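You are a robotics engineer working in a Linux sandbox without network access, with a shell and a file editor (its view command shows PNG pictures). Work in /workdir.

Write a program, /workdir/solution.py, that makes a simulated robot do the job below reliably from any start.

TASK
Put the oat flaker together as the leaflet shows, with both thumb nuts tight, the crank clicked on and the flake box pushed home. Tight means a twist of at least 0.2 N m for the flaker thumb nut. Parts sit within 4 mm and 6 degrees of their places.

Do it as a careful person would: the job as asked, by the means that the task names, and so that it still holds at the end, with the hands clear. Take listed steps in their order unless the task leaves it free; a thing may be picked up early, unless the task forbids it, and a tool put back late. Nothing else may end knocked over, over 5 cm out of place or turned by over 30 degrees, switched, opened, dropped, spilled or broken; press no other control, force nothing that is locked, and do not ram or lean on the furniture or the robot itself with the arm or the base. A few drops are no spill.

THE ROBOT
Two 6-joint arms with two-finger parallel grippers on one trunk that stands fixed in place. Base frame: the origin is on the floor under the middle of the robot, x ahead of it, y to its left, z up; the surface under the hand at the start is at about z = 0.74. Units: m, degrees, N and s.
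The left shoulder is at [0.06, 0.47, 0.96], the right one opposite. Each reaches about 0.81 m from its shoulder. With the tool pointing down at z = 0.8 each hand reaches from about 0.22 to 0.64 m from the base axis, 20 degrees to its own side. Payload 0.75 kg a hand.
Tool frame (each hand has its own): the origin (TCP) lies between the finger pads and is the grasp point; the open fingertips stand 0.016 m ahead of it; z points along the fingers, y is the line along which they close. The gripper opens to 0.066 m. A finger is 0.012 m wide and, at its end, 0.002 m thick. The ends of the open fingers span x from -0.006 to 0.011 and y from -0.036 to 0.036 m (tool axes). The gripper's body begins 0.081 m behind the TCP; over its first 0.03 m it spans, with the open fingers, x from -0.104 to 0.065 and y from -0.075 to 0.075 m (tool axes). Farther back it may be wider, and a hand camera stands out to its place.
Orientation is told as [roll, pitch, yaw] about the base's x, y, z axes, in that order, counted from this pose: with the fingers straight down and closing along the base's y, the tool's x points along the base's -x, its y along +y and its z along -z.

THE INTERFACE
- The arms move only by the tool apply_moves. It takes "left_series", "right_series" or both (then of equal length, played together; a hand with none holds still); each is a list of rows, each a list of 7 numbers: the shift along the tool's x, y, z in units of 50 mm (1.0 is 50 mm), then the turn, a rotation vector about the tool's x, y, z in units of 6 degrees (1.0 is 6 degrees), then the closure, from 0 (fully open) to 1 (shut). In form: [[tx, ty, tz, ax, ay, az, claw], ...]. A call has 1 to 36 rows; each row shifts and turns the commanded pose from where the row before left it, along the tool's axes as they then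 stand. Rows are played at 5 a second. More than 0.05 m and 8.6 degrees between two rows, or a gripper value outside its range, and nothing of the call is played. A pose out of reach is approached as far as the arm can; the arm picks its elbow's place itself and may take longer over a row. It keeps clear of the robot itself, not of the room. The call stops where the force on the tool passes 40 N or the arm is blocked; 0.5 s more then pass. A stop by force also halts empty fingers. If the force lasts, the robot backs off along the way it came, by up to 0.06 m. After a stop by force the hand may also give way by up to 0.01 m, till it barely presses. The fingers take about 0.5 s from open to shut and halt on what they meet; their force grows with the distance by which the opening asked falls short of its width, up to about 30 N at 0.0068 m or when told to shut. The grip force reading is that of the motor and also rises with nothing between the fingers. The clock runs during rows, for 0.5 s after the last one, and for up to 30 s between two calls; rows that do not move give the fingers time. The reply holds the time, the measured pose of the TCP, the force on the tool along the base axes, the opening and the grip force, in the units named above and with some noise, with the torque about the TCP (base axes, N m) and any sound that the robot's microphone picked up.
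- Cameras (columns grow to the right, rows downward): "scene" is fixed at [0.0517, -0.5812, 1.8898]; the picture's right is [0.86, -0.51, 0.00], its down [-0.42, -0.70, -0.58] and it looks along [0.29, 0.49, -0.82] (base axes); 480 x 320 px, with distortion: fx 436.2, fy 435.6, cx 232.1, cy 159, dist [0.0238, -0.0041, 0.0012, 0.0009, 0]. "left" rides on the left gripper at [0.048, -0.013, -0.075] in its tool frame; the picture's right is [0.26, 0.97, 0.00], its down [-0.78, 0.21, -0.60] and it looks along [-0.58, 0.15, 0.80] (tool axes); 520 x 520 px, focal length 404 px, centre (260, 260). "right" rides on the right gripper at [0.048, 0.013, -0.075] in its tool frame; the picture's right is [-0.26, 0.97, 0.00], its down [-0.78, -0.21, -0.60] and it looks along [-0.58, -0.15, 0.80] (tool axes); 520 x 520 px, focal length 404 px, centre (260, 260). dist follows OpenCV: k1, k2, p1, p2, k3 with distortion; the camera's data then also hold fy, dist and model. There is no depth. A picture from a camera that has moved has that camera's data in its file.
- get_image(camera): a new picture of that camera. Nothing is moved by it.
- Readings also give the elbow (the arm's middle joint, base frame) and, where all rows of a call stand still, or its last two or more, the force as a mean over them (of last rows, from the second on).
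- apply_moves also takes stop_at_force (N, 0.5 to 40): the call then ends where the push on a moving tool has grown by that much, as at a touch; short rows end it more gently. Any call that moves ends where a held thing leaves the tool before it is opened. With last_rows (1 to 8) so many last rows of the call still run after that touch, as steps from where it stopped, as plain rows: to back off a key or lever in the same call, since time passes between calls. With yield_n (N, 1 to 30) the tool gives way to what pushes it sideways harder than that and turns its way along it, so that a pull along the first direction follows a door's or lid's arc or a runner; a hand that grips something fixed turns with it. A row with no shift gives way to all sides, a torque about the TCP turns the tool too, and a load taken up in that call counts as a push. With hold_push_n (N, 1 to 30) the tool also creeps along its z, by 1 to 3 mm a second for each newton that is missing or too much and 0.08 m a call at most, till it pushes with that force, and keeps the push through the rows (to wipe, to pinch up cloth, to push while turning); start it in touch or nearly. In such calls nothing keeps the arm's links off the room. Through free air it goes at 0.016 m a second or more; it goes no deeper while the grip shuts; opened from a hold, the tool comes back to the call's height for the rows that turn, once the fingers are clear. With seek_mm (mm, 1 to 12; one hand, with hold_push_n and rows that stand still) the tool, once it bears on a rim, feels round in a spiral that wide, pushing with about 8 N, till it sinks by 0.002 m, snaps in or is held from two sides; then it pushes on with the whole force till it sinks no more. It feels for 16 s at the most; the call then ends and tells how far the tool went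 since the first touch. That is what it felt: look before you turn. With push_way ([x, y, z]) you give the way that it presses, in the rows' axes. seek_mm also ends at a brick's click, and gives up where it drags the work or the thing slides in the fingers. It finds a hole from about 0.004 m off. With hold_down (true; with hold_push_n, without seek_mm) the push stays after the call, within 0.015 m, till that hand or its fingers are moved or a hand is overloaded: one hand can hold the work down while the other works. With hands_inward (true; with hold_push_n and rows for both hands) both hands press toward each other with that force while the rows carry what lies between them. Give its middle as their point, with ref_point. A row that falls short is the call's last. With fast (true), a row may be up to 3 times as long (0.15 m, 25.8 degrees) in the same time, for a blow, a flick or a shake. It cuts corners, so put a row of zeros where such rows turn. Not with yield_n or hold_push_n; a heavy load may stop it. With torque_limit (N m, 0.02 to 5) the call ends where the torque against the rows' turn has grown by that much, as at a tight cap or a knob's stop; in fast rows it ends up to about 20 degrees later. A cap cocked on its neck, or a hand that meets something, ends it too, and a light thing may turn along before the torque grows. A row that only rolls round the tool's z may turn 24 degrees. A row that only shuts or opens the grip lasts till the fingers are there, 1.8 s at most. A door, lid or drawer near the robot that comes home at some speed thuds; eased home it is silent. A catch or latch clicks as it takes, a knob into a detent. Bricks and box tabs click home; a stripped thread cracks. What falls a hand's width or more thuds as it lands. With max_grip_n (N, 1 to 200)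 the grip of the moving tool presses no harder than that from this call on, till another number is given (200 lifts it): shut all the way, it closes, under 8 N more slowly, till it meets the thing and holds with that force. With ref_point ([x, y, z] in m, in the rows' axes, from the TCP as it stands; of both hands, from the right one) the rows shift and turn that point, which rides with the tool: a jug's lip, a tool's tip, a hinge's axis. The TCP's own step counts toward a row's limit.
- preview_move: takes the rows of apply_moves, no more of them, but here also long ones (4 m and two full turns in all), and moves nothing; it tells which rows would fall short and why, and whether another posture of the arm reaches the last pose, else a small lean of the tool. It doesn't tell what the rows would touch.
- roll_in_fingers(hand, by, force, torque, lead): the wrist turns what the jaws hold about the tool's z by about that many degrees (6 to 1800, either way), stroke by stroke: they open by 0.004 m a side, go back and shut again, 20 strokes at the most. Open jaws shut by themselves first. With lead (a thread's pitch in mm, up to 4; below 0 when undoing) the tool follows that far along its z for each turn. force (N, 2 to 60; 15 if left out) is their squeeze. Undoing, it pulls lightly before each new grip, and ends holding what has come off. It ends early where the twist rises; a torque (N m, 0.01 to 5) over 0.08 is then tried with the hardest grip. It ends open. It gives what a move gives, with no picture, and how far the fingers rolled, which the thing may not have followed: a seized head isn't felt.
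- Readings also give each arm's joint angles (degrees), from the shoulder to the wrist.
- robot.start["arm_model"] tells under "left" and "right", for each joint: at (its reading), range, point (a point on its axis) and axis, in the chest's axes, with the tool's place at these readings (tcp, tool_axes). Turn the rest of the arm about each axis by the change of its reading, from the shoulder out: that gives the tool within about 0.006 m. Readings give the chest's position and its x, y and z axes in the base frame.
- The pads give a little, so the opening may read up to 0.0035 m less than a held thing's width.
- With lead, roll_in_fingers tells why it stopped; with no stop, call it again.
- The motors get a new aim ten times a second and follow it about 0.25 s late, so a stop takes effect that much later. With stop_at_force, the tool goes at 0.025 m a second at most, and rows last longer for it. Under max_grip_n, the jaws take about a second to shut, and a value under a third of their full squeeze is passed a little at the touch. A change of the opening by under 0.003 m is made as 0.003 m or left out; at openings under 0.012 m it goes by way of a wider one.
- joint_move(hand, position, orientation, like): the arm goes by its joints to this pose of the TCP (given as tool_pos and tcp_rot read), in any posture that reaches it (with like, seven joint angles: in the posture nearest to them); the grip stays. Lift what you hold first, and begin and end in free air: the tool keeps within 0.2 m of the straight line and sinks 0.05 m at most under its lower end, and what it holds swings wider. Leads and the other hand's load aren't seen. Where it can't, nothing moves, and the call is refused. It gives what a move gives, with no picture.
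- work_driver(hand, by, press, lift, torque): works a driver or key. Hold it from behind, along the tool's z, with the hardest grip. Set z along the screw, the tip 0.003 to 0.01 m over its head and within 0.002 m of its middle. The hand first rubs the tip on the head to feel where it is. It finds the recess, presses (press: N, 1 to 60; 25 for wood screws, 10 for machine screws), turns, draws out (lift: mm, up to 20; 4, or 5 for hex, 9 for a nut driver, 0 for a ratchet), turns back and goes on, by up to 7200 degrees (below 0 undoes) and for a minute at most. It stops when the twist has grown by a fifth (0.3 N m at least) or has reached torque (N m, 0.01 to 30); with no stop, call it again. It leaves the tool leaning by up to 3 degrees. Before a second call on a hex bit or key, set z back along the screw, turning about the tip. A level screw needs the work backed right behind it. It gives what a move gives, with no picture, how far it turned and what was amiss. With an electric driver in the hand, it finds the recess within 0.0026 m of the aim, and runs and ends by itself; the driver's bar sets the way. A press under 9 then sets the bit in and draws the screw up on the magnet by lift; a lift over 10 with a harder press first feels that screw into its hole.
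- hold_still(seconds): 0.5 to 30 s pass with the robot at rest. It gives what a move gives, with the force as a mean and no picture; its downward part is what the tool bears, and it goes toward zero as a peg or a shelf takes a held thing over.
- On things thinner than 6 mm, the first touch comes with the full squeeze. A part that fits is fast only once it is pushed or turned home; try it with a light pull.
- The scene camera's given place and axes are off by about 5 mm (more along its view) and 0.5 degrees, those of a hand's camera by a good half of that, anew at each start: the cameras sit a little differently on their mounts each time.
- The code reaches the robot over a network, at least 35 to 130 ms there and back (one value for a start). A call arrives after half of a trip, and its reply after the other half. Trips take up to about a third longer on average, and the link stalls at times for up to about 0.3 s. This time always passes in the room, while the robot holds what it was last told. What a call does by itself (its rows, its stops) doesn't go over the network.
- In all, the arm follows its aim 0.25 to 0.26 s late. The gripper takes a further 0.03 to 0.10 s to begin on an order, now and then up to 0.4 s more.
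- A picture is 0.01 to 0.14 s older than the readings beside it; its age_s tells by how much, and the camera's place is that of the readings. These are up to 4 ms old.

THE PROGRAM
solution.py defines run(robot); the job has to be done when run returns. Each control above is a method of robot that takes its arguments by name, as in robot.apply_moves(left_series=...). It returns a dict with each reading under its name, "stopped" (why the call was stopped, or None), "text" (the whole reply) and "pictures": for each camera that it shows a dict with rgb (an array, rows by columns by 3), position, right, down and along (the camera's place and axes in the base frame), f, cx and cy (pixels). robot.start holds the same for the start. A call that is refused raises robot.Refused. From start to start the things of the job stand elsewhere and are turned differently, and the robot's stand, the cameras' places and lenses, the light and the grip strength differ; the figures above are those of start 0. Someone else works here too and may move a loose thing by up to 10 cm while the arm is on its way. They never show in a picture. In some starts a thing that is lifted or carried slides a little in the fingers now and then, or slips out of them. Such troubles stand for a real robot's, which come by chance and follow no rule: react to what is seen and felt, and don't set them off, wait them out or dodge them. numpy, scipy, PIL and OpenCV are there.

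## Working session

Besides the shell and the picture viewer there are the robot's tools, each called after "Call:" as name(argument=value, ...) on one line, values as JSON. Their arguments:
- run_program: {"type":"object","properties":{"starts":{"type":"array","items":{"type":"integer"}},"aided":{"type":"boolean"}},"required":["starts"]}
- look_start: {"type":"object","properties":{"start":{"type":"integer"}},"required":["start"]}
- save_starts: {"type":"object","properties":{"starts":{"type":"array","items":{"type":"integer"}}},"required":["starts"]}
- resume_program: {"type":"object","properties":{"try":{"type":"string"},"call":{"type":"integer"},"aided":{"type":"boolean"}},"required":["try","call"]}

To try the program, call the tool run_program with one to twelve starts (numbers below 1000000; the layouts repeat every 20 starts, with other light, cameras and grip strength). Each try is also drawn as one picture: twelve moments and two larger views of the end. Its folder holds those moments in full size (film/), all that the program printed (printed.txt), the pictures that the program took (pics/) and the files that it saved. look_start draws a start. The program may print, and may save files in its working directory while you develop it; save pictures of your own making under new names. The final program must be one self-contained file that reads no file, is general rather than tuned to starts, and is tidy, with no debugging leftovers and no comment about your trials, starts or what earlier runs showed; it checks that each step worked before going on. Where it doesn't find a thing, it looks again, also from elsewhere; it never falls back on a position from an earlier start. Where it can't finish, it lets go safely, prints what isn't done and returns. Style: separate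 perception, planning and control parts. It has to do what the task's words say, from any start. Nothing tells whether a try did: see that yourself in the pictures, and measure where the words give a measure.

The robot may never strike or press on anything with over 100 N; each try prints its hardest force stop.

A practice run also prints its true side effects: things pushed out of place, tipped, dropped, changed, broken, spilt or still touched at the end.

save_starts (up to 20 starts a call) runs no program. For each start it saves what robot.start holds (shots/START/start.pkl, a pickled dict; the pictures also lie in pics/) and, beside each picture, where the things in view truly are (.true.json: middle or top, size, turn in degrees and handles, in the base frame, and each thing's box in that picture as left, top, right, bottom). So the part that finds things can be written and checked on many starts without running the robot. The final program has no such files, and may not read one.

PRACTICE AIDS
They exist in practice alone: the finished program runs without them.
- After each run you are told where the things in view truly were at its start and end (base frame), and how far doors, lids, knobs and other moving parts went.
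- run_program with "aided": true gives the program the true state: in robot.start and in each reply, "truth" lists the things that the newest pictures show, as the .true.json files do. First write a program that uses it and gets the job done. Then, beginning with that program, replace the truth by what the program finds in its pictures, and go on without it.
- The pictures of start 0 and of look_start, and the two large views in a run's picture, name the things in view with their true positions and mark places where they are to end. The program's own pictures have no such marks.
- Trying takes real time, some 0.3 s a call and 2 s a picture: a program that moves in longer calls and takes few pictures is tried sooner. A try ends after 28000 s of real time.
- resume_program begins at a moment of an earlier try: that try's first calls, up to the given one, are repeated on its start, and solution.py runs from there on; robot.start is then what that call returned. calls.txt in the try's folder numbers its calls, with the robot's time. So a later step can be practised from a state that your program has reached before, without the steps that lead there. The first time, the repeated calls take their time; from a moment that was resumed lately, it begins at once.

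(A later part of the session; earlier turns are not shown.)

```bash
cd /workdir && cat src/e_perception.py
```

```text
# ======================================================================================
# Perception
# ======================================================================================

# Material, share of a picture, and mean and spread of its tones, counted from the fingers' black.
PALETTE = [
    (BACKGROUND, 8, (-0.07, 0.22, 1.40), (0.020, 0.035, 0.35)),
    (BACKGROUND, 8, (0.01, 0.26, 1.40), (0.016, 0.030, 0.35)),
    (BACKGROUND, 1, (0.00, 0.25, 1.00), (0.200, 0.300, 0.80)),
    (WOOD, 3, (0.06, 0.46, 1.05), (0.024, 0.065, 0.45)),
    (WALNUT, 2, (0.19, 0.23, 0.55), (0.035, 0.055, 0.40)),
    (GREEN, 3, (-0.23, 0.16, 0.43), (0.070, 0.040, 0.35)),
    (BRASS, 2, (-0.20, 1.10, 0.90), (0.080, 0.200, 0.35)),
    (BLACK, 2, (0.01, -0.02, 0.15), (0.025, 0.055, 0.28)),
    (STEEL, 2, (0.02, 0.12, 0.90), (0.020, 0.090, 0.35)),
]
TELLING = (WOOD, WALNUT, GREEN, BRASS, BLACK)
DIRECTIONS = 8
SEARCH_BORDER = 90
SHAPE_ERROR = 0.25 * MM

Outline = namedtuple("Outline", "points pixels normals weights sides")
Sighting = namedtuple("Sighting", "place firmness quality support")


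def tones(rgb):
    """Redness (which shadows leave alone), yellowness and brightness."""
    red, green, blue = np.moveaxis(np.log(cv2.GaussianBlur(rgb.astype(np.float32), (0, 0), 1) + 8), -1, 0)
    return np.dstack([red - 1.47 * green + 0.47 * blue, 1.15 * green - blue, green])


def sample(image, pixels, how=cv2.INTER_LINEAR):
    return cv2.remap(image, pixels.astype(np.float32), None, how)


class Picture:
    """A hand camera's picture, prepared for matching shapes to it."""

    def __init__(self, shot, camera, black, fingers=None):
        self.camera, self.fingers = camera, [fingers] if fingers else []
        self.shot, self.rgb, self.black = shot, shot["rgb"], black
        self.focal, self.centre = shot["f"], np.array([shot["cx"], shot["cy"]]) - 0.5
        self.size = np.array(self.rgb.shape[1::-1])
        self.hidden = self.silhouette(self.fingers)
        self.clear = 1.0 - cv2.dilate(self.hidden, np.ones((9, 9))).astype(np.float32)
        red, green, blue = np.moveaxis(cv2.GaussianBlur(self.rgb.astype(np.float32), (0, 0), 0.7), -1, 0)
        channels = np.dstack([(red + green + blue) / 3, 2 * (red - green), 1.5 * (green - blue)])
        self.slopes = cv2.Sobel(channels, -1, 1, 0) / 8, cv2.Sobel(channels, -1, 0, 1) / 8
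        self.level = channels[..., 0] + 12

    @cached_property
    def likeness(self):
        """For each material, how likely each pixel is to show it."""
        colours = tones(self.rgb) - np.float32(self.black)
        odds = np.zeros((FINGER + 1, *self.level.shape), np.float32)
        for material, share, mean, deviation in PALETTE:
            scaled = (colours - np.float32(mean)) / np.float32(deviation)
            odds[material] += share / np.prod(deviation) * (1 + np.einsum("ijk,ijk->ij", scaled, scaled) / 5) ** -4
        return odds / odds.sum(0)

    @cached_property
    def evidence(self):
        """Half-size maps for searching: edges by direction, then materials; zero where nothing shows."""
        maps = []
        for angle in np.arange(DIRECTIONS) * np.pi / DIRECTIONS:
            slope = cv2.addWeighted(self.slopes[0], np.cos(angle), self.slopes[1], np.sin(angle), 0)
            maps.append(np.sqrt(np.einsum("ijk,ijk->ij", slope, slope)) / self.level)
        edges = np.maximum(0, maps - 2 * np.roll(maps, DIRECTIONS // 2, axis=0)) ** 2
        maps = [cv2.dilate(edge / (edge + 0.04 ** 2), np.ones((4, 4))) - 0.3 for edge in edges]
        maps += list(self.likeness - 0.4)
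        return np.pad([cv2.pyrDown(one * self.clear) for one in maps], [(0, 0)] + [(SEARCH_BORDER,) * 2] * 2)

    def pixels(self, points):
        local = carry(inverse(self.camera), points)
        return local[..., :2] / np.maximum(local[..., 2:], 0.003) * self.focal + self.centre

    def rays(self, pixels):
        return np.insert((pixels - self.centre) / self.focal, 2, 1, axis=-1) @ self.camera[:3, :3].T

    def on_level(self, pixels, height):
        """The points at a given height that show at these pixels."""
        rays = self.rays(pixels)
        return self.camera[:3, 3] + rays * (height - self.camera[2, 3]) / np.minimum(rays[..., 2:], -1e-3)

    def silhouette(self, bodies):
        mask = np.zeros(self.rgb.shape[:2], np.uint8)
        for shape, place in bodies:
            for _, points in shape.recipe:
                points = carry(place, points * MM)
                if carry(inverse(self.camera), points)[:, 2].min() > 0.003:
                    cv2.fillConvexPoly(mask, cv2.convexHull(np.round(self.pixels(points)).astype(np.int32)), 1)
        return mask

    def first_hits(self, rays, bodies):
        """How far each ray goes till it meets one of the bodies, and the material and facing there."""
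        depths, materials, facings = np.full(len(rays), 9.0), np.zeros(len(rays), int), np.zeros_like(rays)
        for shape, place in bodies:
            distance, face = shape.cast(carry(inverse(place), self.camera[:3, 3]), rays @ place[:3, :3])
            nearer = distance < depths
            depths[nearer], materials[nearer] = distance[nearer], shape.materials[face[nearer]]
            facings[nearer] = shape.planes[face[nearer], :3] @ place[:3, :3].T
        return depths, materials, facings

    def outline(self, shape, place, others=(), spacing=4):
        """Points on those edges of a shape that should show, and the materials on both sides of each."""
        eye = self.camera[:3, 3]
        a, b, share = shape.edge_samples(carry(inverse(place), eye), spacing / self.focal)
        points = shape.corners[a] * share[:, None] + shape.corners[b] * (1 - share[:, None])
        rays = carry(place, points) - eye
        ranges = np.linalg.norm(rays, axis=1)
        across = np.cross(rays, (shape.corners[a] - shape.corners[b]) @ place[:3, :3].T)
        across /= np.linalg.norm(across, axis=1)[:, None]
        rays = np.vstack([rays / ranges[:, None] + across * side / self.focal for side in (-0.7, 0.7, 0)])
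        depths, materials, facings = self.first_hits(rays, [(shape, place), *others])
        depths, materials, facings = depths.reshape(3, -1), materials.reshape(3, -1), facings.reshape(3, -1, 3)
        weights = np.select([materials[0] != materials[1], (facings[0] * facings[1]).sum(1) < 0.9,
                             np.abs(depths[0] - depths[1]) > 0.004], [1.0, 0.6, 0.3], 0.0)
        normals = across @ self.camera[:3, :2]
        normals /= np.linalg.norm(normals, axis=1)[:, None]
        shows = (weights > 0) & (depths[2] > ranges - 0.3 * MM)
        return Outline(points[shows], self.pixels(carry(place, points[shows])), normals[shows], weights[shows],
                       materials[:2, shows].T)

    def usable(self, outline):
        """The part of an outline that lies in the picture and off the fingers' own edges."""
        inside = ((outline.pixels > 5) & (outline.pixels < self.size - 6)).all(1)
        column, row = np.round(outline.pixels[inside]).astype(int).T
        rim = cv2.morphologyEx(self.hidden, cv2.MORPH_GRADIENT, np.ones((7, 7)))
        return Outline(*(field[inside][rim[row, column] == 0] for field in outline))

    def crossings(self, outline, reach):
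        """Offsets (pixels) along each normal of an outline, and how much each looks like that edge."""
        steps = np.arange(-reach - 2.5, reach + 2.51, 0.5)
        normals = outline.normals[:, None].astype(np.float32)
        tangents = normals[..., ::-1] * np.float32((1, -1))
        lines = outline.pixels[:, None] + normals * steps[:, None]
        right, down = (sum(sample(slope, lines + tangents * aside, cv2.INTER_CUBIC) for aside in (-1.5, 0, 1.5)) / 3
                       for slope in self.slopes)
        across, along = (np.linalg.norm(right * way[..., :1] + down * way[..., 1:], axis=2)
                         for way in (normals, tangents))
        before, middle, after = across[:, 4:-6], across[:, 5:-5], across[:, 6:-4]
        contrast = (np.maximum(0, across - 2 * along) / (sample(self.level, lines) + 1))[:, 5:-5] ** 2
        strength = (middle > before) * (middle >= after) * contrast / (contrast + 0.025 ** 2)
        plain = ~np.isin(outline.sides, (STEEL, HOLE, FINGER)).any(1)
        for material in np.intersect1d(outline.sides, TELLING):
            likeness = sample(self.likeness[material], lines)
            for side, seen in enumerate((likeness[:, :-10], likeness[:, 10:])):
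                here, there = outline.sides[:, side] == material, outline.sides[:, 1 - side] == material
                strength[here] *= np.minimum(1, 0.25 + 1.5 * seen[here])
                strength[there & ~here & plain] *= np.minimum(1, 1.75 - 1.5 * seen[there & ~here & plain])
        return steps[5:-5] + np.clip((before - after) / (4 * (before + after - 2 * middle) - 1e-9), -1, 1), strength

    def sensitivity(self, points, normals, place):
        """How far points of a shape move along their normals (pixels) as its pose is nudged."""
        arms = points @ place[:3, :3].T
        local = carry(inverse(self.camera), arms + place[:3, 3])
        pull = np.c_[normals, -(normals * local[:, :2]).sum(1) / local[:, 2]] * self.focal / local[:, 2:]
        pull = pull @ self.camera[:3, :3].T
        return np.c_[pull, np.cross(arms, pull)]

    def slide(self, shape, place, prior, others, reach):
        """Slides a shape's outline over the picture; gives the best score and the pose that goes with it."""
        outline = self.outline(shape, place, others, 6)
        radius = int(min(reach, SEARCH_BORDER - 2) / 2)
        direction = np.round(np.arctan2(*outline.normals.T[::-1]) / np.pi * DIRECTIONS).astype(int) % DIRECTIONS
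        probes = [(direction, outline.pixels, outline.weights)]
        border = outline.sides[:, 0] != outline.sides[:, 1]
        for materials, way in zip(outline.sides.T, (-4, 4)):
            weights = np.isin(materials, TELLING) * 0.5 + (materials == STEEL) * 0.3
            probes += [(DIRECTIONS + materials, outline.pixels + way * outline.normals, weights * outline.weights),
                       (DIRECTIONS + materials, outline.pixels - way * outline.normals, -weights * border)]
        channels, pixels, weights = (np.concatenate(field) for field in zip(*probes))
        windows = sliding_window_view(self.evidence, (2 * radius + 1,) * 2, axis=(1, 2))
        corners = np.round(pixels / 2).astype(int) + SEARCH_BORDER - radius
        used = (weights != 0) & ((corners >= 0) & (corners < windows.shape[2:0:-1])).all(1)
        if not used.any():
            return 0.0, place
        scores = np.tensordot(np.float32(weights[used]), windows[channels[used], corners[used, 1], corners[used, 0]], 1)
        row, column = np.unravel_index(scores.argmax(), scores.shape)
        motion = self.sensitivity(np.tile(outline.points.mean(0), (2, 1)), np.eye(2), place)[:, :3]
        shift = np.linalg.solve(motion.T @ motion + prior[:3, :3] / 100, motion.T @ [column - radius, row - radius] * 2)
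        return scores.max(), shifted(place, shift)

    def fit(self, shape, place, guess, prior, others=(), widths=(4, 2.5, 1.5, 1), creases=True):
        """Draws a shape from a pose onto the picture's edges; the prior ties it to the guess."""
        for width in widths:
            outline = self.usable(self.outline(shape, place, [*others, *self.fingers]))
            if not creases:
                outline = Outline(*(field[outline.weights == 1] for field in outline))
            if len(outline.points) < 10:
                return Sighting(place, np.zeros((6, 6)), 0.0, 0.0)
            ranges = np.linalg.norm(carry(place, outline.points) - self.camera[:3, 3], axis=1)
            slack = np.hypot(width, SHAPE_ERROR * self.focal / np.maximum(ranges, 0.04))
            offsets, strengths = self.crossings(outline, np.ceil(3 * slack.max()))
            for _ in range(5):
                moved = ((self.pixels(carry(place, outline.points)) - outline.pixels) * outline.normals).sum(1)
                gaps = offsets - moved[:, None]
                matches = strengths * np.exp(-0.5 * (gaps / slack[:, None]) ** 2)
                total = matches.sum(1) + 1e-9
                motion = self.sensitivity(outline.points, outline.normals, place)
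                weighted = motion.T * outline.weights * total / (total + 0.15) / (2 * slack) ** 2
                pull = weighted @ ((matches * gaps).sum(1) / total) + prior @ difference(guess, place)
                place = nudged(place, np.linalg.solve(weighted @ motion + prior, pull))
        support = matches.max(1) @ outline.weights ** 2
        return Sighting(place, weighted @ motion, support / (outline.weights ** 2).sum(), support)

    def track(self, shape, guess, prior, others=()):
        """The best match of a shape near where it is thought to be."""
        doubt = np.sqrt(np.linalg.eigvalsh(np.linalg.inv(prior)[:3, :3]).max())
        reach = 2.5 * doubt * self.focal / np.linalg.norm(carry(guess, shape.middle) - self.camera[:3, 3])
        _, slid = self.slide(shape, guess, prior, others, reach)
        return max(self.fit(shape, guess, guess, prior, others, (2.5, 1.5, 1)),
                   self.fit(shape, slid, guess, prior, others, (5, 3.5, 2.5, 1.5, 1)), key=merit)

    def patches(self, shape, height, allowed, count=5):
        """Points at the given height where a shape's colours stand out from what lies around."""
        materials = np.intersect1d(shape.materials, TELLING)
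        weight = (self.likeness[materials if len(materials) else [STEEL, BLACK]].sum(0) * self.clear)[::4, ::4]
        grid = np.dstack(np.meshgrid(np.arange(0, self.size[0], 4), np.arange(0, self.size[1], 4)))
        points = self.on_level(grid, height)
        radius = shape.radius * self.focal / np.linalg.norm(self.on_level(self.centre, height) - self.camera[:3, 3])
        near, far = (cv2.GaussianBlur(weight, (0, 0), radius / part) for part in (10, 4))
        weight = (near - far) * allowed(points)
        found = []
        while len(found) < count and weight.max() > 0.03:
            found.append(points[np.unravel_index(weight.argmax(), weight.shape)])
            weight[np.linalg.norm(points - found[-1], axis=2) < 0.8 * shape.radius] = 0
        return found

    def search(self, shape, lies, prior, allowed, others=()):
        """Matches of a shape that lies in one of the given ways at an unknown spot, the best first."""
        found = []
        for spot in self.patches(shape, carry(lies[0], shape.middle)[2], allowed):
            reach = 0.8 * shape.radius * self.focal / np.linalg.norm(spot - self.camera[:3, 3])
            guesses = [shifted(lie, (spot - carry(lie, shape.middle)) * (1, 1, 0)) for lie in lies]
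            found += sorted((self.slide(shape, guess, prior, others, reach) for guess in guesses),
                            key=lambda match: -match[0])[:2]
        best = [place for score, place in sorted(found, key=lambda match: -match[0])[:6] if score > 0]
        return sorted((self.fit(shape, place, place, prior, others, (6, 4, 2.5, 1.5, 1)) for place in best),
                      key=merit, reverse=True)

    def shown_share(self, shape, place, others=()):
        """The share of a shape's edges that this picture should show."""
        shown = self.usable(self.outline(shape, place, [*others, *self.fingers]))
        return shown.weights.sum() / max(1, self.outline(shape, place).weights.sum())

    def colour_lead(self, shape, place, others):
        """How much better the colours where a shape should show suit it than they suit what lies behind it."""
        rows, columns = 4 * np.array(np.nonzero((self.silhouette([(shape, place)]) * self.clear)[::4, ::4]))
        rays = self.rays(np.c_[columns, rows])
        own, behind = (self.first_hits(rays, bodies)[1] for bodies in ([(shape, place), *others], others))
        telling = (own != behind) & (np.isin(own, TELLING) | np.isin(behind, TELLING))
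        lead = self.likeness[own, rows, columns] - self.likeness[behind, rows, columns]
        return lead[telling].sum() / (telling.sum() + 10)

    def convinces(self, kind, sighting, prior, others=()):
        """Whether a match is good, shows most of the part and beats the parts that look like it."""
        if sighting.quality < 0.45 or sighting.support < 0.35 * (self.outline(kind.shape, sighting.place).weights ** 2).sum():
            return False
        rivals = [self.fit(shape, sighting.place @ flip, sighting.place @ flip, prior, others, (1.5, 1))
                  for shape, flip in kind.rivals]
        return all(merit(sighting) > merit(rival) + 1.5 for rival in rivals)


def merit(sighting):
    """Edge points that were found, less a share of those that were looked for."""
    return sighting.support * (1 - 0.3 / max(sighting.quality, 0.01))


def doubt_of(sighting):
    return np.linalg.inv(sighting.firmness + firmness(spread(100, 20)))


def joint_step(pairs, believed, prior):
    """How a part stands off its believed pose on a base, from sightings of the two by one or more cameras."""
    total, pull = prior.copy(), np.zeros(6)
    for part, base in pairs:
        reach = lever(part.place[:3, 3] - base.place[:3, 3])
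        weight = np.linalg.inv(doubt_of(part) + reach @ doubt_of(base) @ reach.T + np.diag(spread(0.2, 0.2) ** 2))
        total += weight
        pull += weight @ difference(part.place, base.place @ believed)
        print('    cam', difference(part.place, base.place @ believed) / spread(1, 1), 'sd', np.round(np.sqrt(np.diag(np.linalg.inv(weight))) / spread(1, 1), 1))  #DBG
    return np.linalg.solve(total, pull)


def camera_pose(shot):
    axes = Rotation.from_matrix(np.transpose([shot["right"], shot["down"], shot["along"]])).as_matrix()
    return pose(axes, shot["position"])


class Eye:
    """A hand camera: where it sits on the tool and how it renders black."""

    def __init__(self, shot, read_tool):
        self.given_mount = self.mount = inverse(read_tool) @ camera_pose(shot)
        self.black = None
        self.black = np.median(tones(shot["rgb"])[self.picture(shot, np.eye(4), FULL_GAP).hidden > 0], axis=0)

    def read_tool(self, shot):
        return camera_pose(shot) @ inverse(self.given_mount)

    def picture(self, shot, tool, gap):
        return Picture(shot, tool @ self.mount, self.black, (Shape(finger_solids(gap)), tool))

    def find_mount(self, shots, gap):
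        """Finds the camera's true place on the tool from the fingers' edges in some pictures."""
        blades = Shape([(BLACK, points) for _, points in finger_solids(gap)[:2]])
        prior, errors = firmness(spread(3, 0.25)), []
        for shot in shots:
            picture = Picture(shot, self.given_mount, self.black)
            _, slid = picture.slide(blades, np.eye(4), prior, (), 40)
            found = picture.fit(blades, slid, np.eye(4), prior, widths=(10, 7, 5, 3, 2, 1.5, 1, 1), creases=False)
            errors.append(difference(found.place, np.eye(4)))
        print('mount', np.round(np.median(errors, 0) / spread(1, 1), 2), np.round(np.std(errors, 0) / spread(1, 1), 2))  #DBG
        self.mount = inverse(nudged(np.eye(4), np.median(errors, axis=0))) @ self.given_mount


Reading = namedtuple("Reading", "arm joints camera sighting stand")
ARM_ERRORS = np.r_[np.radians((0.7, 1, 1, 3, 3, 3)), 0.01, 0.003, 0.002]


def calibrate(arms, readings, table_height):
    """The arms' true kinematics and the frame's pose at each of its stands, from sightings of the frame."""
    stands = {reading.stand: reading.sighting.place for reading in readings}
    weights = []
    for reading in readings:
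        steadiness = firmness(spread(0.7, 0.15), pivot=reading.camera[:3, 3] - reading.sighting.place[:3, 3])
        doubt = doubt_of(reading.sighting) + np.linalg.inv(steadiness)
        weights.append(np.linalg.inv(np.linalg.cholesky(doubt)))

    def unpack(values):
        places = {stand: flat_pose(x, y, values[18], np.degrees(yaw))
                  for stand, (x, y, yaw) in zip(stands, values[19:].reshape(-1, 3))}
        return {arm: arm.read.corrected(errors) for arm, errors in zip(arms, values[:18].reshape(2, 9))}, places

    def misses(values):
        chains, places = unpack(values)
        result = [values[:18] / np.tile(ARM_ERRORS, 2), [(values[18] - table_height) / 0.002]]
        for (arm, joints, camera, sighting, stand), weight in zip(readings, weights):
            seen = chains[arm].tool(joints) @ arm.eye.mount @ inverse(camera) @ sighting.place
            result.append(weight @ difference(seen, places[stand]))
        return np.concatenate(result)

    first = [(*place[:2, 3], np.radians(heading(place[:, 0]))) for place in stands.values()]
    solution = least_squares(misses, np.r_[np.zeros(18), table_height, np.ravel(first)], loss="soft_l1", f_scale=2)
    if len(readings) == 15: print('calib', np.round(solution.x[:18] / np.tile(np.r_[[np.radians(1)] * 6, [MM] * 3], 2), 1), np.round(solution.x[18:] * 1000), np.round(np.linalg.norm(solution.fun[19:].reshape(-1, 6), axis=1), 1))  #DBG
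    return unpack(solution.x)


class TableMap:
    """Which cells of the table top are bare, by their colour in pictures from known places."""

    CELL, CORNER, CELLS = 0.004, np.array([0.1, -0.7]), (175, 350)

    def __init__(self, pictures, frame_shape, frame):
        cells = np.moveaxis(np.indices(self.CELLS), 0, -1) * self.CELL + self.CORNER
        points = np.insert(cells, 2, frame[2, 3], axis=2)
        colours, seen = [], []
        for picture in pictures:
            pixels = picture.pixels(points)
            behind_frame = cv2.dilate(picture.silhouette([(frame_shape, frame)]), np.ones((9, 9)))
            colours.append(sample(cv2.GaussianBlur(tones(picture.rgb), (0, 0), 1.5), pixels) - picture.black)
            seen.append(sample(picture.clear * (1 - behind_frame), pixels) > 0.99)
        colours, seen = np.array(colours), np.array(seen)
        around = (np.abs(carry(inverse(frame), points)[..., :2]) < (0.11, 0.1)).all(2)
        alike = (np.abs(colours - np.median(colours[seen & around], axis=0)) < (0.045, 0.15, 1.3)).all(3)
        self.bare = cv2.medianBlur(np.uint8(2 * (alike & seen).sum(0) > seen.sum(0)), 5) > 0

    def is_bare(self, points):
        cells = np.clip(np.round((points[:, :2] - self.CORNER) / self.CELL).astype(int), 0, np.array(self.CELLS) - 1)
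        return self.bare[tuple(cells.T)]
```

```bash
cd /workdir && cat src/f_planning.py src/g_control.py
```

```text
# ======================================================================================
# Planning
# ======================================================================================

class Trouble(Exception):
    """A step did not work out."""


def raised(tool, height):
    return shifted(tool, EZ * max(0.0, height - tool[2, 3]))


def straight_path(chain, start, end, shares):
    """Joint positions at some shares of the way from start to end on which the TCP goes straight."""
    path, (first, last) = [], (chain.tool(joints)[:3, 3] for joints in (start, end))
    for share in shares:
        joints = start + share * (end - start)
        for _ in range(2):
            point = chain.tool(joints)[:3, 3]
            miss = first + share * (last - first) - point
            joints[:3] += np.linalg.lstsq(chain.jacobian(joints, point)[:3, :3], miss, rcond=0.02)[0]
        path.append(joints)
    return path


def level_path(arm, start, end, height):
    """Joint positions from start to end on which the tool stays above a height."""
    count = 2 + int(np.abs(np.degrees(end - start) / (3.5, 4, 5, 8, 7, 7)).max())
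    path = np.linspace(start, end, count + 1)[1:]
    for joints in path[:-1]:
        lifted = arm.joints_for(arm.chain.drawn_in(raised(arm.chain.tool(joints), height), 8))
        joints[:3] = lifted[:3]
    return list(path)


def fewest_joints(motion, wish):
    """A joint step for a small correction. Each joint that moves lands a little off, so few are used."""
    scatter = np.linalg.norm(motion, axis=0) * np.radians((0.06, 0.15, 0.15, 0.12, 0.15, 0.12))
    best = np.inf, None
    for count in range(1, 7):
        for used in map(list, itertools.combinations(range(6), count)):
            step = np.zeros(6)
            step[used] = np.linalg.lstsq(motion[:, used], wish, rcond=1e-2)[0]
            cost = ((motion @ step - wish) ** 2).sum() + 0.5 * (scatter[used] ** 2).sum()
            best = min(best, (cost, step), key=lambda entry: entry[0])
    return best[1]


def viewpoint(arm, point, distance, yaw, tilt, lowest, bodies=()):
    """A reachable tool pose, turned about as wished, from which the camera looks at a point."""
    options = []
    for more_yaw, more_tilt, farther in itertools.product(range(-60, 61, 15), range(-20, 31, 10), (0, 0.04, 0.1, 0.2)):
        rotation = leaning(yaw + more_yaw, tilt + more_tilt)
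        tool = pose(rotation, point - rotation @ carry(arm.eye.mount, EZ * (distance + farther)))
        options.append((abs(more_yaw) + 1.5 * abs(more_tilt) + 400 * farther, tool))
    for _, tool in sorted(options, key=lambda option: option[0]):
        if tool[2, 3] > lowest and tool[0, 3] > 0.2 and arm.margin(tool) > 3:
            if clearance(hand(FULL_GAP), tool, bodies) > 0.028:
                return tool
    raise Trouble(f"the {arm.side} camera cannot be brought to look at {np.round(point, 2)}")


NEAREST = 0.425  # Nearer to the trunk than this, the frame would leave no room to slide the box in.


def work_spot(frame, table, shoulders):
    """Where to slide the frame, over bare table, so that both arms reach it well."""
    footprint = np.array(list(itertools.product(np.linspace(-0.076, 0.06, 24), np.linspace(-0.09, 0.09, 30))))
    footprint = footprint @ frame[:2, :2].T + frame[:2, 3]
    options = []
    for way in np.radians(np.arange(95, 266, 5)):
        for length in np.arange(0, 0.25, 0.004):
            shift = length * np.array([np.cos(way), np.sin(way)])
            covered = (np.abs((footprint + shift - frame[:2, 3]) @ frame[:2, :2]) < (0.08, 0.094)).all(1)
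            if length and (frame[0, 3] + shift[0] < NEAREST or not (covered | table.is_bare(footprint + shift)).all()):
                break
            reach = max(np.linalg.norm(frame[:2, 3] + shift - shoulder[:2]) for shoulder in shoulders)
            options.append((max(reach, 0.55) + 0.03 * length, *shift))
    return shifted(frame, (*min(options)[1:], 0))


Plan = namedtuple("Plan", "grip twin")
BACK_OFF = 0.045
WORST_COST = 300
MOST_LEVERAGE = 0.505  # Beyond this the shoulder's motor cannot raise a steel roller.


@cache
def hand(gap):
    return Shape(hand_solids(gap))


def opening(grip, room=22 * MM):
    return min(FULL_GAP, grip.width + room)


def withdrawn(tool, distance=BACK_OFF):
    return shifted(tool, -distance * tool[:3, 2])


def strain(arm, *tools):
    """A cost that grows as any of some neighbouring tool poses nears the arm's limits."""
    margin = arm.margin(*tools)
    return max(0.0, 10 - margin) ** 2 / 2 + 10 * (arm.bend_for(tools[0]) < 0) if margin > -2 else np.inf


def burden(arm, kind, tool):
    """A cost that grows as the arm has to stretch out to lift a heavy part."""
    joints = arm.chain.solve(tool)
    if joints is None or kind not in (SHORT_ROLLER, LONG_ROLLER):
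        return 0.0
    return 4 * max(0.0, 22 - (MOST_LEVERAGE - arm.chain.leverage(joints)) / MM)


def crowding(room):
    """A cost that grows as the hand comes close to other things."""
    return 3 * max(0.0, 5 - room / MM) ** 2


def slant(tool):
    """A cost that grows as the tool leans from pointing down."""
    lean = angle_between(tool[:3, 2], -EZ)
    return 0.3 * lean + max(0.0, lean - 35) ** 2 / 10


def before_seat(step, distance):
    return shifted(step.seat, -step.way * distance)


def crowding_at(tool, gap, floor, *groups):
    """A cost that grows as the hand comes close to the floor or to any group of bodies."""
    rooms = [clearance(hand(gap), tool, bodies) for bodies in groups]
    return sum(map(crowding, [*rooms, carry(tool, hand(gap).corners)[:, 2].min() - floor + 2 * MM]))


def cheapest(options, more_cost):
    """The best of some (cost, choice) options once a further cost, which is slow to work out, is added."""
    best = WORST_COST, None
    for cost, choice in sorted(options, key=lambda option: option[0]):
        if cost < best[0]:
            best = min(best, (cost + more_cost(*choice), choice), key=lambda option: option[0])
    print('  cheapest', round(best[0]))  #DBG
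    return best[1]


def plan_transfer(arm, step, place, around, frame, fitted):
    """The grip that suits both picking a part up among other things and bringing it to its seat, if any does."""
    options, known = [], {}
    for grip in step.kind.grips:
        pick = place @ grip.tool
        cost = grip.cost + slant(pick) + strain(arm, pick, withdrawn(pick)) + burden(arm, step.kind, pick)
        for twin in step.kind.twins if cost < WORST_COST else ():
            put = frame @ before_seat(step, step.free) @ twin @ grip.tool
            wait = frame @ shifted(step.seat, step.wait) @ twin @ grip.tool
            if put[2, 2] < -0.45:
                more = slant(put) + strain(arm, put, wait) + 8 * put[0, 0]
                options.append((cost + more, (Plan(grip, twin), pick, put)))

    def crowded(tool, gap, *groups):
        key = tuple(tool.round(5).flat)
        if key not in known:
            known[key] = crowding_at(tool, gap, frame[2, 3], *groups)
        return known[key]

    best = cheapest(options, lambda plan, pick, put: crowded(pick, opening(plan.grip), [*around, TRUNK])
                    + crowded(put, opening(plan.grip, 8 * MM), [(FRAME, frame), TRUNK], fitted))
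    if best: _p, _a, _b = best; print(f'plan {step.kind.shape.name} pick z', _a[:3, 2], f'x{heading(_a[:3, 0]):.0f} m{arm.margin(_a):.0f} put z', _b[:3, 2], f'x{heading(_b[:3, 0]):.0f} m{arm.margin(_b):.0f} room', [round(1000 * float(clearance(hand(opening(_p.grip, 8 * MM)), _b, _o)), 1) for _o in ([(FRAME, frame)], fitted)], arm.bend_for(_a), arm.bend_for(_b))  #DBG
    return best and best[0]


def plan_righting(arm, kind, place, around, floor):
    """A grip on a part that lies awkwardly and a better way to set it down: upright or, if on its head, on its side."""
    options = []
    for grip in kind.handholds or kind.grips:
        pick = place @ grip.tool
        cost = slant(pick) + strain(arm, pick, withdrawn(pick)) + burden(arm, kind, pick)
        if cost > WORST_COST or abs(pick[2, 1]) > 0.2:
            continue
        tips = [np.eye(3)] if place[2, 2] > -0.5 else [about(grip.tool[:3, 1], angle) for angle in (85, -85)]
        for tip, yaw in itertools.product(tips, range(-180, 180, 30)):
            rotation = about(EZ, yaw) @ tip
            spot = carry(place, kind.shape.middle) - rotation @ kind.shape.middle
            rest = pose(rotation, (*spot[:2], floor + 3.5 * MM - (kind.shape.corners @ rotation[2]).min()))
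            put = rest @ grip.tool
            more = slant(put) + strain(arm, put, withdrawn(put)) + 0.1 * abs(yaw)
            options.append((cost + more, (Plan(grip, SAME), rest)))
    return cheapest(options, lambda plan, rest: crowding(clearance(kind.shape, rest, around)) + sum(
        crowding_at(where @ plan.grip.tool, opening(plan.grip), floor, [*around, TRUNK]) for where in (place, rest)))


def is_within(step, place, distance):
    """Whether a part's place on the frame is in line with its seat and at most this far before it."""
    miss = min((difference(place, step.seat @ twin) for twin in step.kind.twins), key=np.linalg.norm)
    aside = miss[:3] - np.clip(miss[:3] @ step.way, -distance, 0) * step.way
    if step.kind is CRANK:
        miss[4] = 0
    return np.linalg.norm(aside) < 3.7 * MM and np.linalg.norm(miss[3:]) < np.radians(5)


NUT_OPENING = 37 * MM


def stroke_pose(arm, nut, tilt, swing):
    """The tool on a nut's head, leaning away from the shoulder and then swung about the stud."""
    rotation = leaning(heading(nut - arm.chain.shoulder) + swing, tilt)
    return pose(rotation, nut + 21.5 * MM * EZ - rotation @ (PINCH + 1.5 * MM * EZ))


def plan_strokes(arms, nut):
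    """The arm, its tilt and its swing to either side that turn a nut farthest in one stroke."""
    options = [(swing - 0.3 * tilt, arm, tilt, swing)
               for arm, tilt, swing in itertools.product(arms, range(0, 41, 5), range(30, 91, 5))
               if arm.margin(*(stroke_pose(arm, nut, tilt, angle) for angle in (0, -swing, swing))) > 4]
    if not options:
        raise Trouble("a thumb nut is out of reach")
    return max(options, key=lambda option: option[0] - max(0, option[2] - 30))[1:]


def plan_touch(arm, frame, point, way, bodies):
    """A tool pose on the frame in which the shut fingertips push a point, pointing as nearly as they can that way."""
    options = []
    for yaw, tilt in itertools.product(range(-90, 91, 15), range(30, 71, 5)):
        tool = pose(leaning(yaw, tilt), point - leaning(yaw, tilt) @ FINGERTIP)
        near, far = (frame @ shifted(tool, -way * distance) for distance in (8 * MM, 0.06))
        cost = angle_between(tool[:3, 2], way) + strain(arm, near, far)
        if cost < 120:
            cost += crowding(clearance(hand(0), near, bodies)) + crowding(clearance(hand(0), far, [TRUNK]))
            options.append((cost, tool))
    if not options:
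        raise Trouble("the flaker is out of reach")
    return min(options, key=lambda option: option[0])[1]


def plan_pull(arm, frame, spot):
    """A grip on the front edge of the cheek that leads on the way to the spot."""
    side = -1 if heading(frame[:, 3] - spot[:, 3]) + 5 * heading(frame[:, 0]) > 0 else 1
    options = []
    for grip in grips((-34, 37 * side, 42), 0, 18.1, (0,), range(45, 66, 5), best_tilt=55):
        tools = withdrawn(frame @ grip.tool, 0.06), frame @ grip.tool, spot @ grip.tool
        room = clearance(hand(opening(grip)), grip.tool, [(FRAME, SAME)])
        options.append((grip.cost + strain(arm, *tools) + crowding(room), grip))
    cost, grip = min(options, key=lambda option: option[0])
    if cost == np.inf:
        raise Trouble("the frame is out of reach")
    return grip
# ======================================================================================
# Control
# ======================================================================================

ROW_SHIFT, ROW_TURN, ROWS_PER_CALL = 0.05, 6.0, 36
MOST_LEAD = np.radians(6)
STIFFNESS = np.array([60, 200, 200, 70, 70, 10])
LEARNING = np.array([0.15, 0.35, 0.15, 0.15, 0.15, 0.15])


class Arm:
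    """Moves one arm to true tool poses, allowing for its joint offsets and friction."""

    def __init__(self, robot, side):
        self.robot, self.side, self.heard_snap = robot, side, False
        self.read = self.chain = Chain(robot.start["arm_model"][side], robot.start["chest position"])
        self.note(robot.start)
        self.eye = Eye(robot.start["pictures"][side], self.read.tool(self.read.modelled))
        self.lags = np.radians([(-0.1, 0.2, 0.1, -0.1, -0.1, -0.1), (0.1, 1.9, 0.8, 0.2, 0.3, 0.2)])
        self.aim, self.aim_known, self.claw = self.joints - self.lags.mean(0), False, 0.0

    def note(self, reply):
        rotation = Rotation.from_euler("xyz", reply[self.side + "_tcp_rot"], degrees=True).as_matrix() @ TOOL_DOWN
        self.joints = self.read.polished(self.read.from_readings(reply[self.side + "_joint angles"]),
                                         pose(rotation, reply[self.side + "_tool_pos"]))
        self.gap = reply[self.side + "_finger_gap"]
        self.force, self.moment = np.array(reply[self.side + "_ft_force"]), np.array(reply[self.side + "_moment"])
        self.reply = reply
        self.heard_snap |= any("heard" in line and "snap" in line for line in reply.get("text", "").splitlines())

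    @property
    def tool(self):
        return self.chain.tool(self.joints)

    @property
    def bend(self):
        return 1 if self.joints[4] >= 0 else -1

    def joints_for(self, tool, bend=None):
        joints = self.chain.solve(tool, bend or self.bend)
        if joints is None:
            raise Trouble(f"a pose is out of the {self.side} arm's reach")
        return joints

    def bend_for(self, tool):
        """Whether the wrist takes a pose better bent down (1) or up (-1)."""
        joints = self.chain.solve(tool)
        return -1 if joints is not None and abs(joints[3]) > np.radians(120) else 1

    def margin(self, tool, *neighbours):
        bend = self.bend_for(tool)
        return min(self.chain.margin(self.chain.solve(each, bend)) for each in (tool, *neighbours))

    def look(self):
        shot = self.robot.get_image(camera=self.side)["pictures"][self.side]
        self.joints = self.read.polished(self.joints, self.eye.read_tool(shot))
        return self.eye.picture(shot, self.tool, self.gap)

    def fits_a_row(self, start, end):
        """Whether a step of the aim is short enough. A loaded arm that is stretched far out can only rise slowly."""
        step, angles = difference(self.read.tool(end), self.read.tool(start)), np.degrees(end - start)
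        rise = max(0.25, 60 * (MOST_LEVERAGE - self.chain.leverage(start))) if self.claw == 1 else np.inf
        return (np.linalg.norm(step[:3]) < 0.047 and np.linalg.norm(step[3:]) < np.radians(8.3)
                and np.abs(angles).max() < 15 and -angles[1] < rise)

    def play(self, aims, **options):
        """Sends the motors through joint aims, a row or more each. Tells whether all rows were played."""
        rows, passed, ahead = [], self.aim, list(aims)
        while ahead:
            if self.fits_a_row(passed, ahead[0]):
                row = inverse(self.read.tool(passed)) @ self.read.tool(ahead[0])
                rows.append(np.r_[row[:3, 3] / ROW_SHIFT, np.degrees(turn_vector(row)) / ROW_TURN, self.claw].tolist())
                passed = ahead.pop(0)
            else:
                ahead.insert(0, (passed + ahead[0]) / 2)
        for first in range(0, len(rows), ROWS_PER_CALL):
            self.note(self.robot.apply_moves(**{self.side + "_series": rows[first:first + ROWS_PER_CALL]}, **options))
            if self.reply["stopped"] or "out of reach" in self.reply["text"]:
                self.forget_aim()
                if "left the tool" in self.reply["text"]:
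                    raise Trouble(f"a part slipped out of the {self.side} hand")
                return False
        self.aim = passed
        return True

    def forget_aim(self):
        self.aim, self.aim_known = self.joints.copy(), False

    def jump(self, aim):
        """Goes to a joint aim by the robot's own planner, which also makes the aim known again."""
        tool = self.read.tool(aim)
        angles = Rotation.from_matrix(tool[:3, :3] @ TOOL_DOWN).as_euler("xyz", degrees=True)
        self.note(self.robot.joint_move(hand=self.side, position=tool[:3, 3].tolist(), orientation=angles.tolist(),
                                        like=self.read.to_readings(aim)))
        self.aim, self.aim_known = aim, True
        if self.reply["stopped"]:
            self.forget_aim()

    def follow(self, path, free=True, **options):
        """Runs through joint positions, aiming past each by what the joints trail. In free air that is learnt."""
        reached, ways, aims = self.joints, np.zeros(6), []
        slack = np.radians(0.15)
        lag = np.clip(self.joints - self.aim, self.lags[0] - slack, self.lags[1] + slack)
        for joints in path:
            moves = np.abs(joints - reached) > np.radians(0.04)
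            ways = np.where(moves, np.sign(joints - reached), ways)
            reached = np.where(moves, joints, reached)
            aims.append(reached - np.select([ways > 0, ways < 0], self.lags, lag))
        if not self.play(aims + aims[-1:], **options):
            if free and np.linalg.norm(self.tool[:3, 3] - self.chain.tool(reached)[:3, 3]) > 0.02:
                raise Trouble(f"the {self.side} arm was held up on its way")
            return False
        if free and np.linalg.norm(self.force) < 12:
            surprise = np.clip(self.joints - reached, -np.radians(1), np.radians(1))
            self.lags += LEARNING * surprise * [ways > 0, ways < 0]
            self.lags = np.where(self.lags[0] > self.lags[1], self.lags.mean(0), self.lags)
        return True

    def line_to(self, end, pace, **options):
        """Moves the tool along a straight line to given joints, easing in at the end."""
        step = difference(self.chain.tool(end), self.tool)
        count = 1 + int(max(np.linalg.norm(step[:3]) / pace, np.linalg.norm(step[3:]) / np.radians(6)))
        shares = np.r_[np.arange(1, count), count - 0.4, count - 0.1, count] / count
        return self.follow(straight_path(self.chain, self.joints, end, shares), **options)

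    def glide(self, goal, pace, bends=(1, -1), **options):
        ends = [self.joints_for(self.chain.drawn_in(goal, 8), bend) for bend in bends]
        end = min(ends, key=lambda joints: abs(joints[3] - self.joints[3]))
        return self.line_to(self.chain.beside(end, self.joints), pace, **options)

    def settle(self, goal, tolerance=1.0 * MM, point=(0, 0, 0), way=None, tries=6):
        """Corrects the pose until a point of the tool is within tolerance; along the given way less is asked."""
        for _ in range(tries):
            miss = carry(goal, point) - carry(self.tool, point)
            if way is not None:
                miss -= np.clip(miss @ way, -2 * MM, 3 * MM) * way
            if np.linalg.norm(miss) < tolerance and np.linalg.norm(difference(goal, self.tool)[3:]) < np.radians(0.8):
                return True
            motion = self.chain.jacobian(self.joints, carry(self.tool, point)) / spread(1, 0.8)[:, None]
            wish = np.r_[miss, difference(goal, self.tool)[3:]] / spread(1, 0.8)
            self.follow([self.joints + fewest_joints(motion, wish)])
        return False

    def approach(self, goal):
        """Covers the last few centimetres along the fingers in stages, centring anew at each."""
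        for distance in (0.027, 0.018, 0.009, 0.0):
            stage = withdrawn(goal, distance)
            self.glide(stage, 0.003)
            self.settle(stage, 1.5 * MM, PINCH, goal[:3, 2] if distance else None, tries=2 if distance else 3)
            if np.linalg.norm(stage[:3, 3] - self.tool[:3, 3]) > 6.5 * MM:
                raise Trouble(f"something is in the {self.side} hand's way")

    def travel(self, goal, height, work=None):
        """Goes up to a height of the tool, across and down to the goal, in the posture for the work pose beyond it."""
        end = self.joints_for(self.chain.drawn_in(goal, 8), self.bend_for(goal if work is None else work))
        up, above = (self.chain.drawn_in(raised(tool, height)) for tool in (self.tool, goal))
        if not self.aim_known:
            self.jump(self.joints - self.lags.mean(0))
        if self.tool[2, 3] < height - 0.01:
            self.glide(up, 0.03, [self.bend_for(up)])
        top = self.chain.beside(self.joints_for(above, self.bend_for(above)), end)
        self.follow(level_path(self, self.joints, top, height))
        if np.linalg.norm(goal[:3, 3] - self.tool[:3, 3]) > 0.008:
            self.line_to(end, 0.03)

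    def open(self, gap=FULL_GAP):
        self.claw = float(np.clip(1 - gap / FULL_GAP, 0, 1))
        self.play([self.aim])

    def shut(self):
        self.open(0.0)

    def let_go(self, room=9 * MM):
        """Opens the fingers a little, backs away and opens them fully."""
        self.open(self.gap + room)
        self.glide(withdrawn(self.tool, 0.06), 0.01)
        self.open()

    def relax(self):
        """Takes the strain off whatever the hand is pressing on."""
        self.play([self.joints - self.lags.mean(0)] * 2)

    def seek(self, way):
        """Feels round for the hole on whose rim a held part bears from above."""
        self.play([self.aim] * 5, hold_push_n=4, seek_mm=4, push_way=(way @ self.read.tool(self.aim)[:3, :3]).tolist())
        self.jump(self.joints - self.lags.mean(0))

    def give(self, force, point):
        """How far the soft joints have to be aimed past their places to put a force on a point."""
        return force @ self.chain.jacobian(self.joints, point)[:3] / STIFFNESS

    def wriggle(self, centre, way):
        """Circles round a pose while leaning lightly along a level way, so that a part slips off a rim into its hole."""
        side, lead = unit(np.cross(way, EZ)), self.give(1.5 * way, centre[:3, 3])
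        shifts = [3.5 * MM * np.sin(angle / 6) * (np.cos(angle) * side + np.sin(angle) * EZ)
                  for angle in np.linspace(0, 6 * np.pi, 34)]
        self.follow([self.joints_for(shifted(centre, shift)) + lead for shift in shifts], free=False)

    def bear(self, joints, force, point):
        """Leans the hand, from given joints, with about this force on what it touches at a point."""
        lead = np.clip(self.give(force, point), -MOST_LEAD, MOST_LEAD)
        self.play([joints + lead - np.where(lead > 0, self.lags[0], self.lags[1])] * 2)

    def shove(self, goal, way, most):
        """Pushes something along a level line toward the goal, leaning in as hard as it resists, up to a force."""
        force = 0.0
        for _ in range(50):
            left = (goal[:3, 3] - self.tool[:3, 3]) @ way
            if left < 0 or force > most:
                break
            joints, give = self.joints_for(shifted(goal, (4 * MM - left) * way)), self.give(way, self.tool[:3, 3])
            self.follow([joints + force * give], free=False)
            force = max(0.0, force + 0.8 * give @ (joints - self.joints) / (give @ give))
            print('  shove', difference(self.tool, shifted(goal, -left * way)) / spread(1, 1), round(left * 1000, 1), round(force, 1), self.force)  #DBG

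    def force_to(self, goal, gain=0.8):
        """Adds what the joints still lack to their aims, so that they bear harder toward the goal."""
        aim = self.aim + gain * (self.joints_for(self.chain.drawn_in(goal, 8)) - self.joints)
        return self.play([np.clip(aim, self.joints - MOST_LEAD, self.joints + MOST_LEAD)])

    def drag(self, shift):
        """Slides what the hand grips over the table, bearing part of its weight. Gives the shift that was made."""
        start, way, length = self.tool, unit(shift), np.linalg.norm(shift)
        for stroke in range(50):
            gone = (self.tool[:3, 3] - start[:3, 3]) @ way
            if gone > length - 3 * MM or self.gap < 5 * MM:
                break
            lift = 5 * MM if self.force[2] > -10 else 0.0
            lead = 0.015 if stroke > 5 or not lift else 0.0
            self.force_to(shifted(start, way * min(length, gone + lead) + lift * EZ))
        print('  dragged', stroke, (self.tool[:3, 3] - start[:3, 3]) * 1000, self.force, self.gap)  #DBG
        self.relax()
        return self.tool[:3, 3] - start[:3, 3]
```

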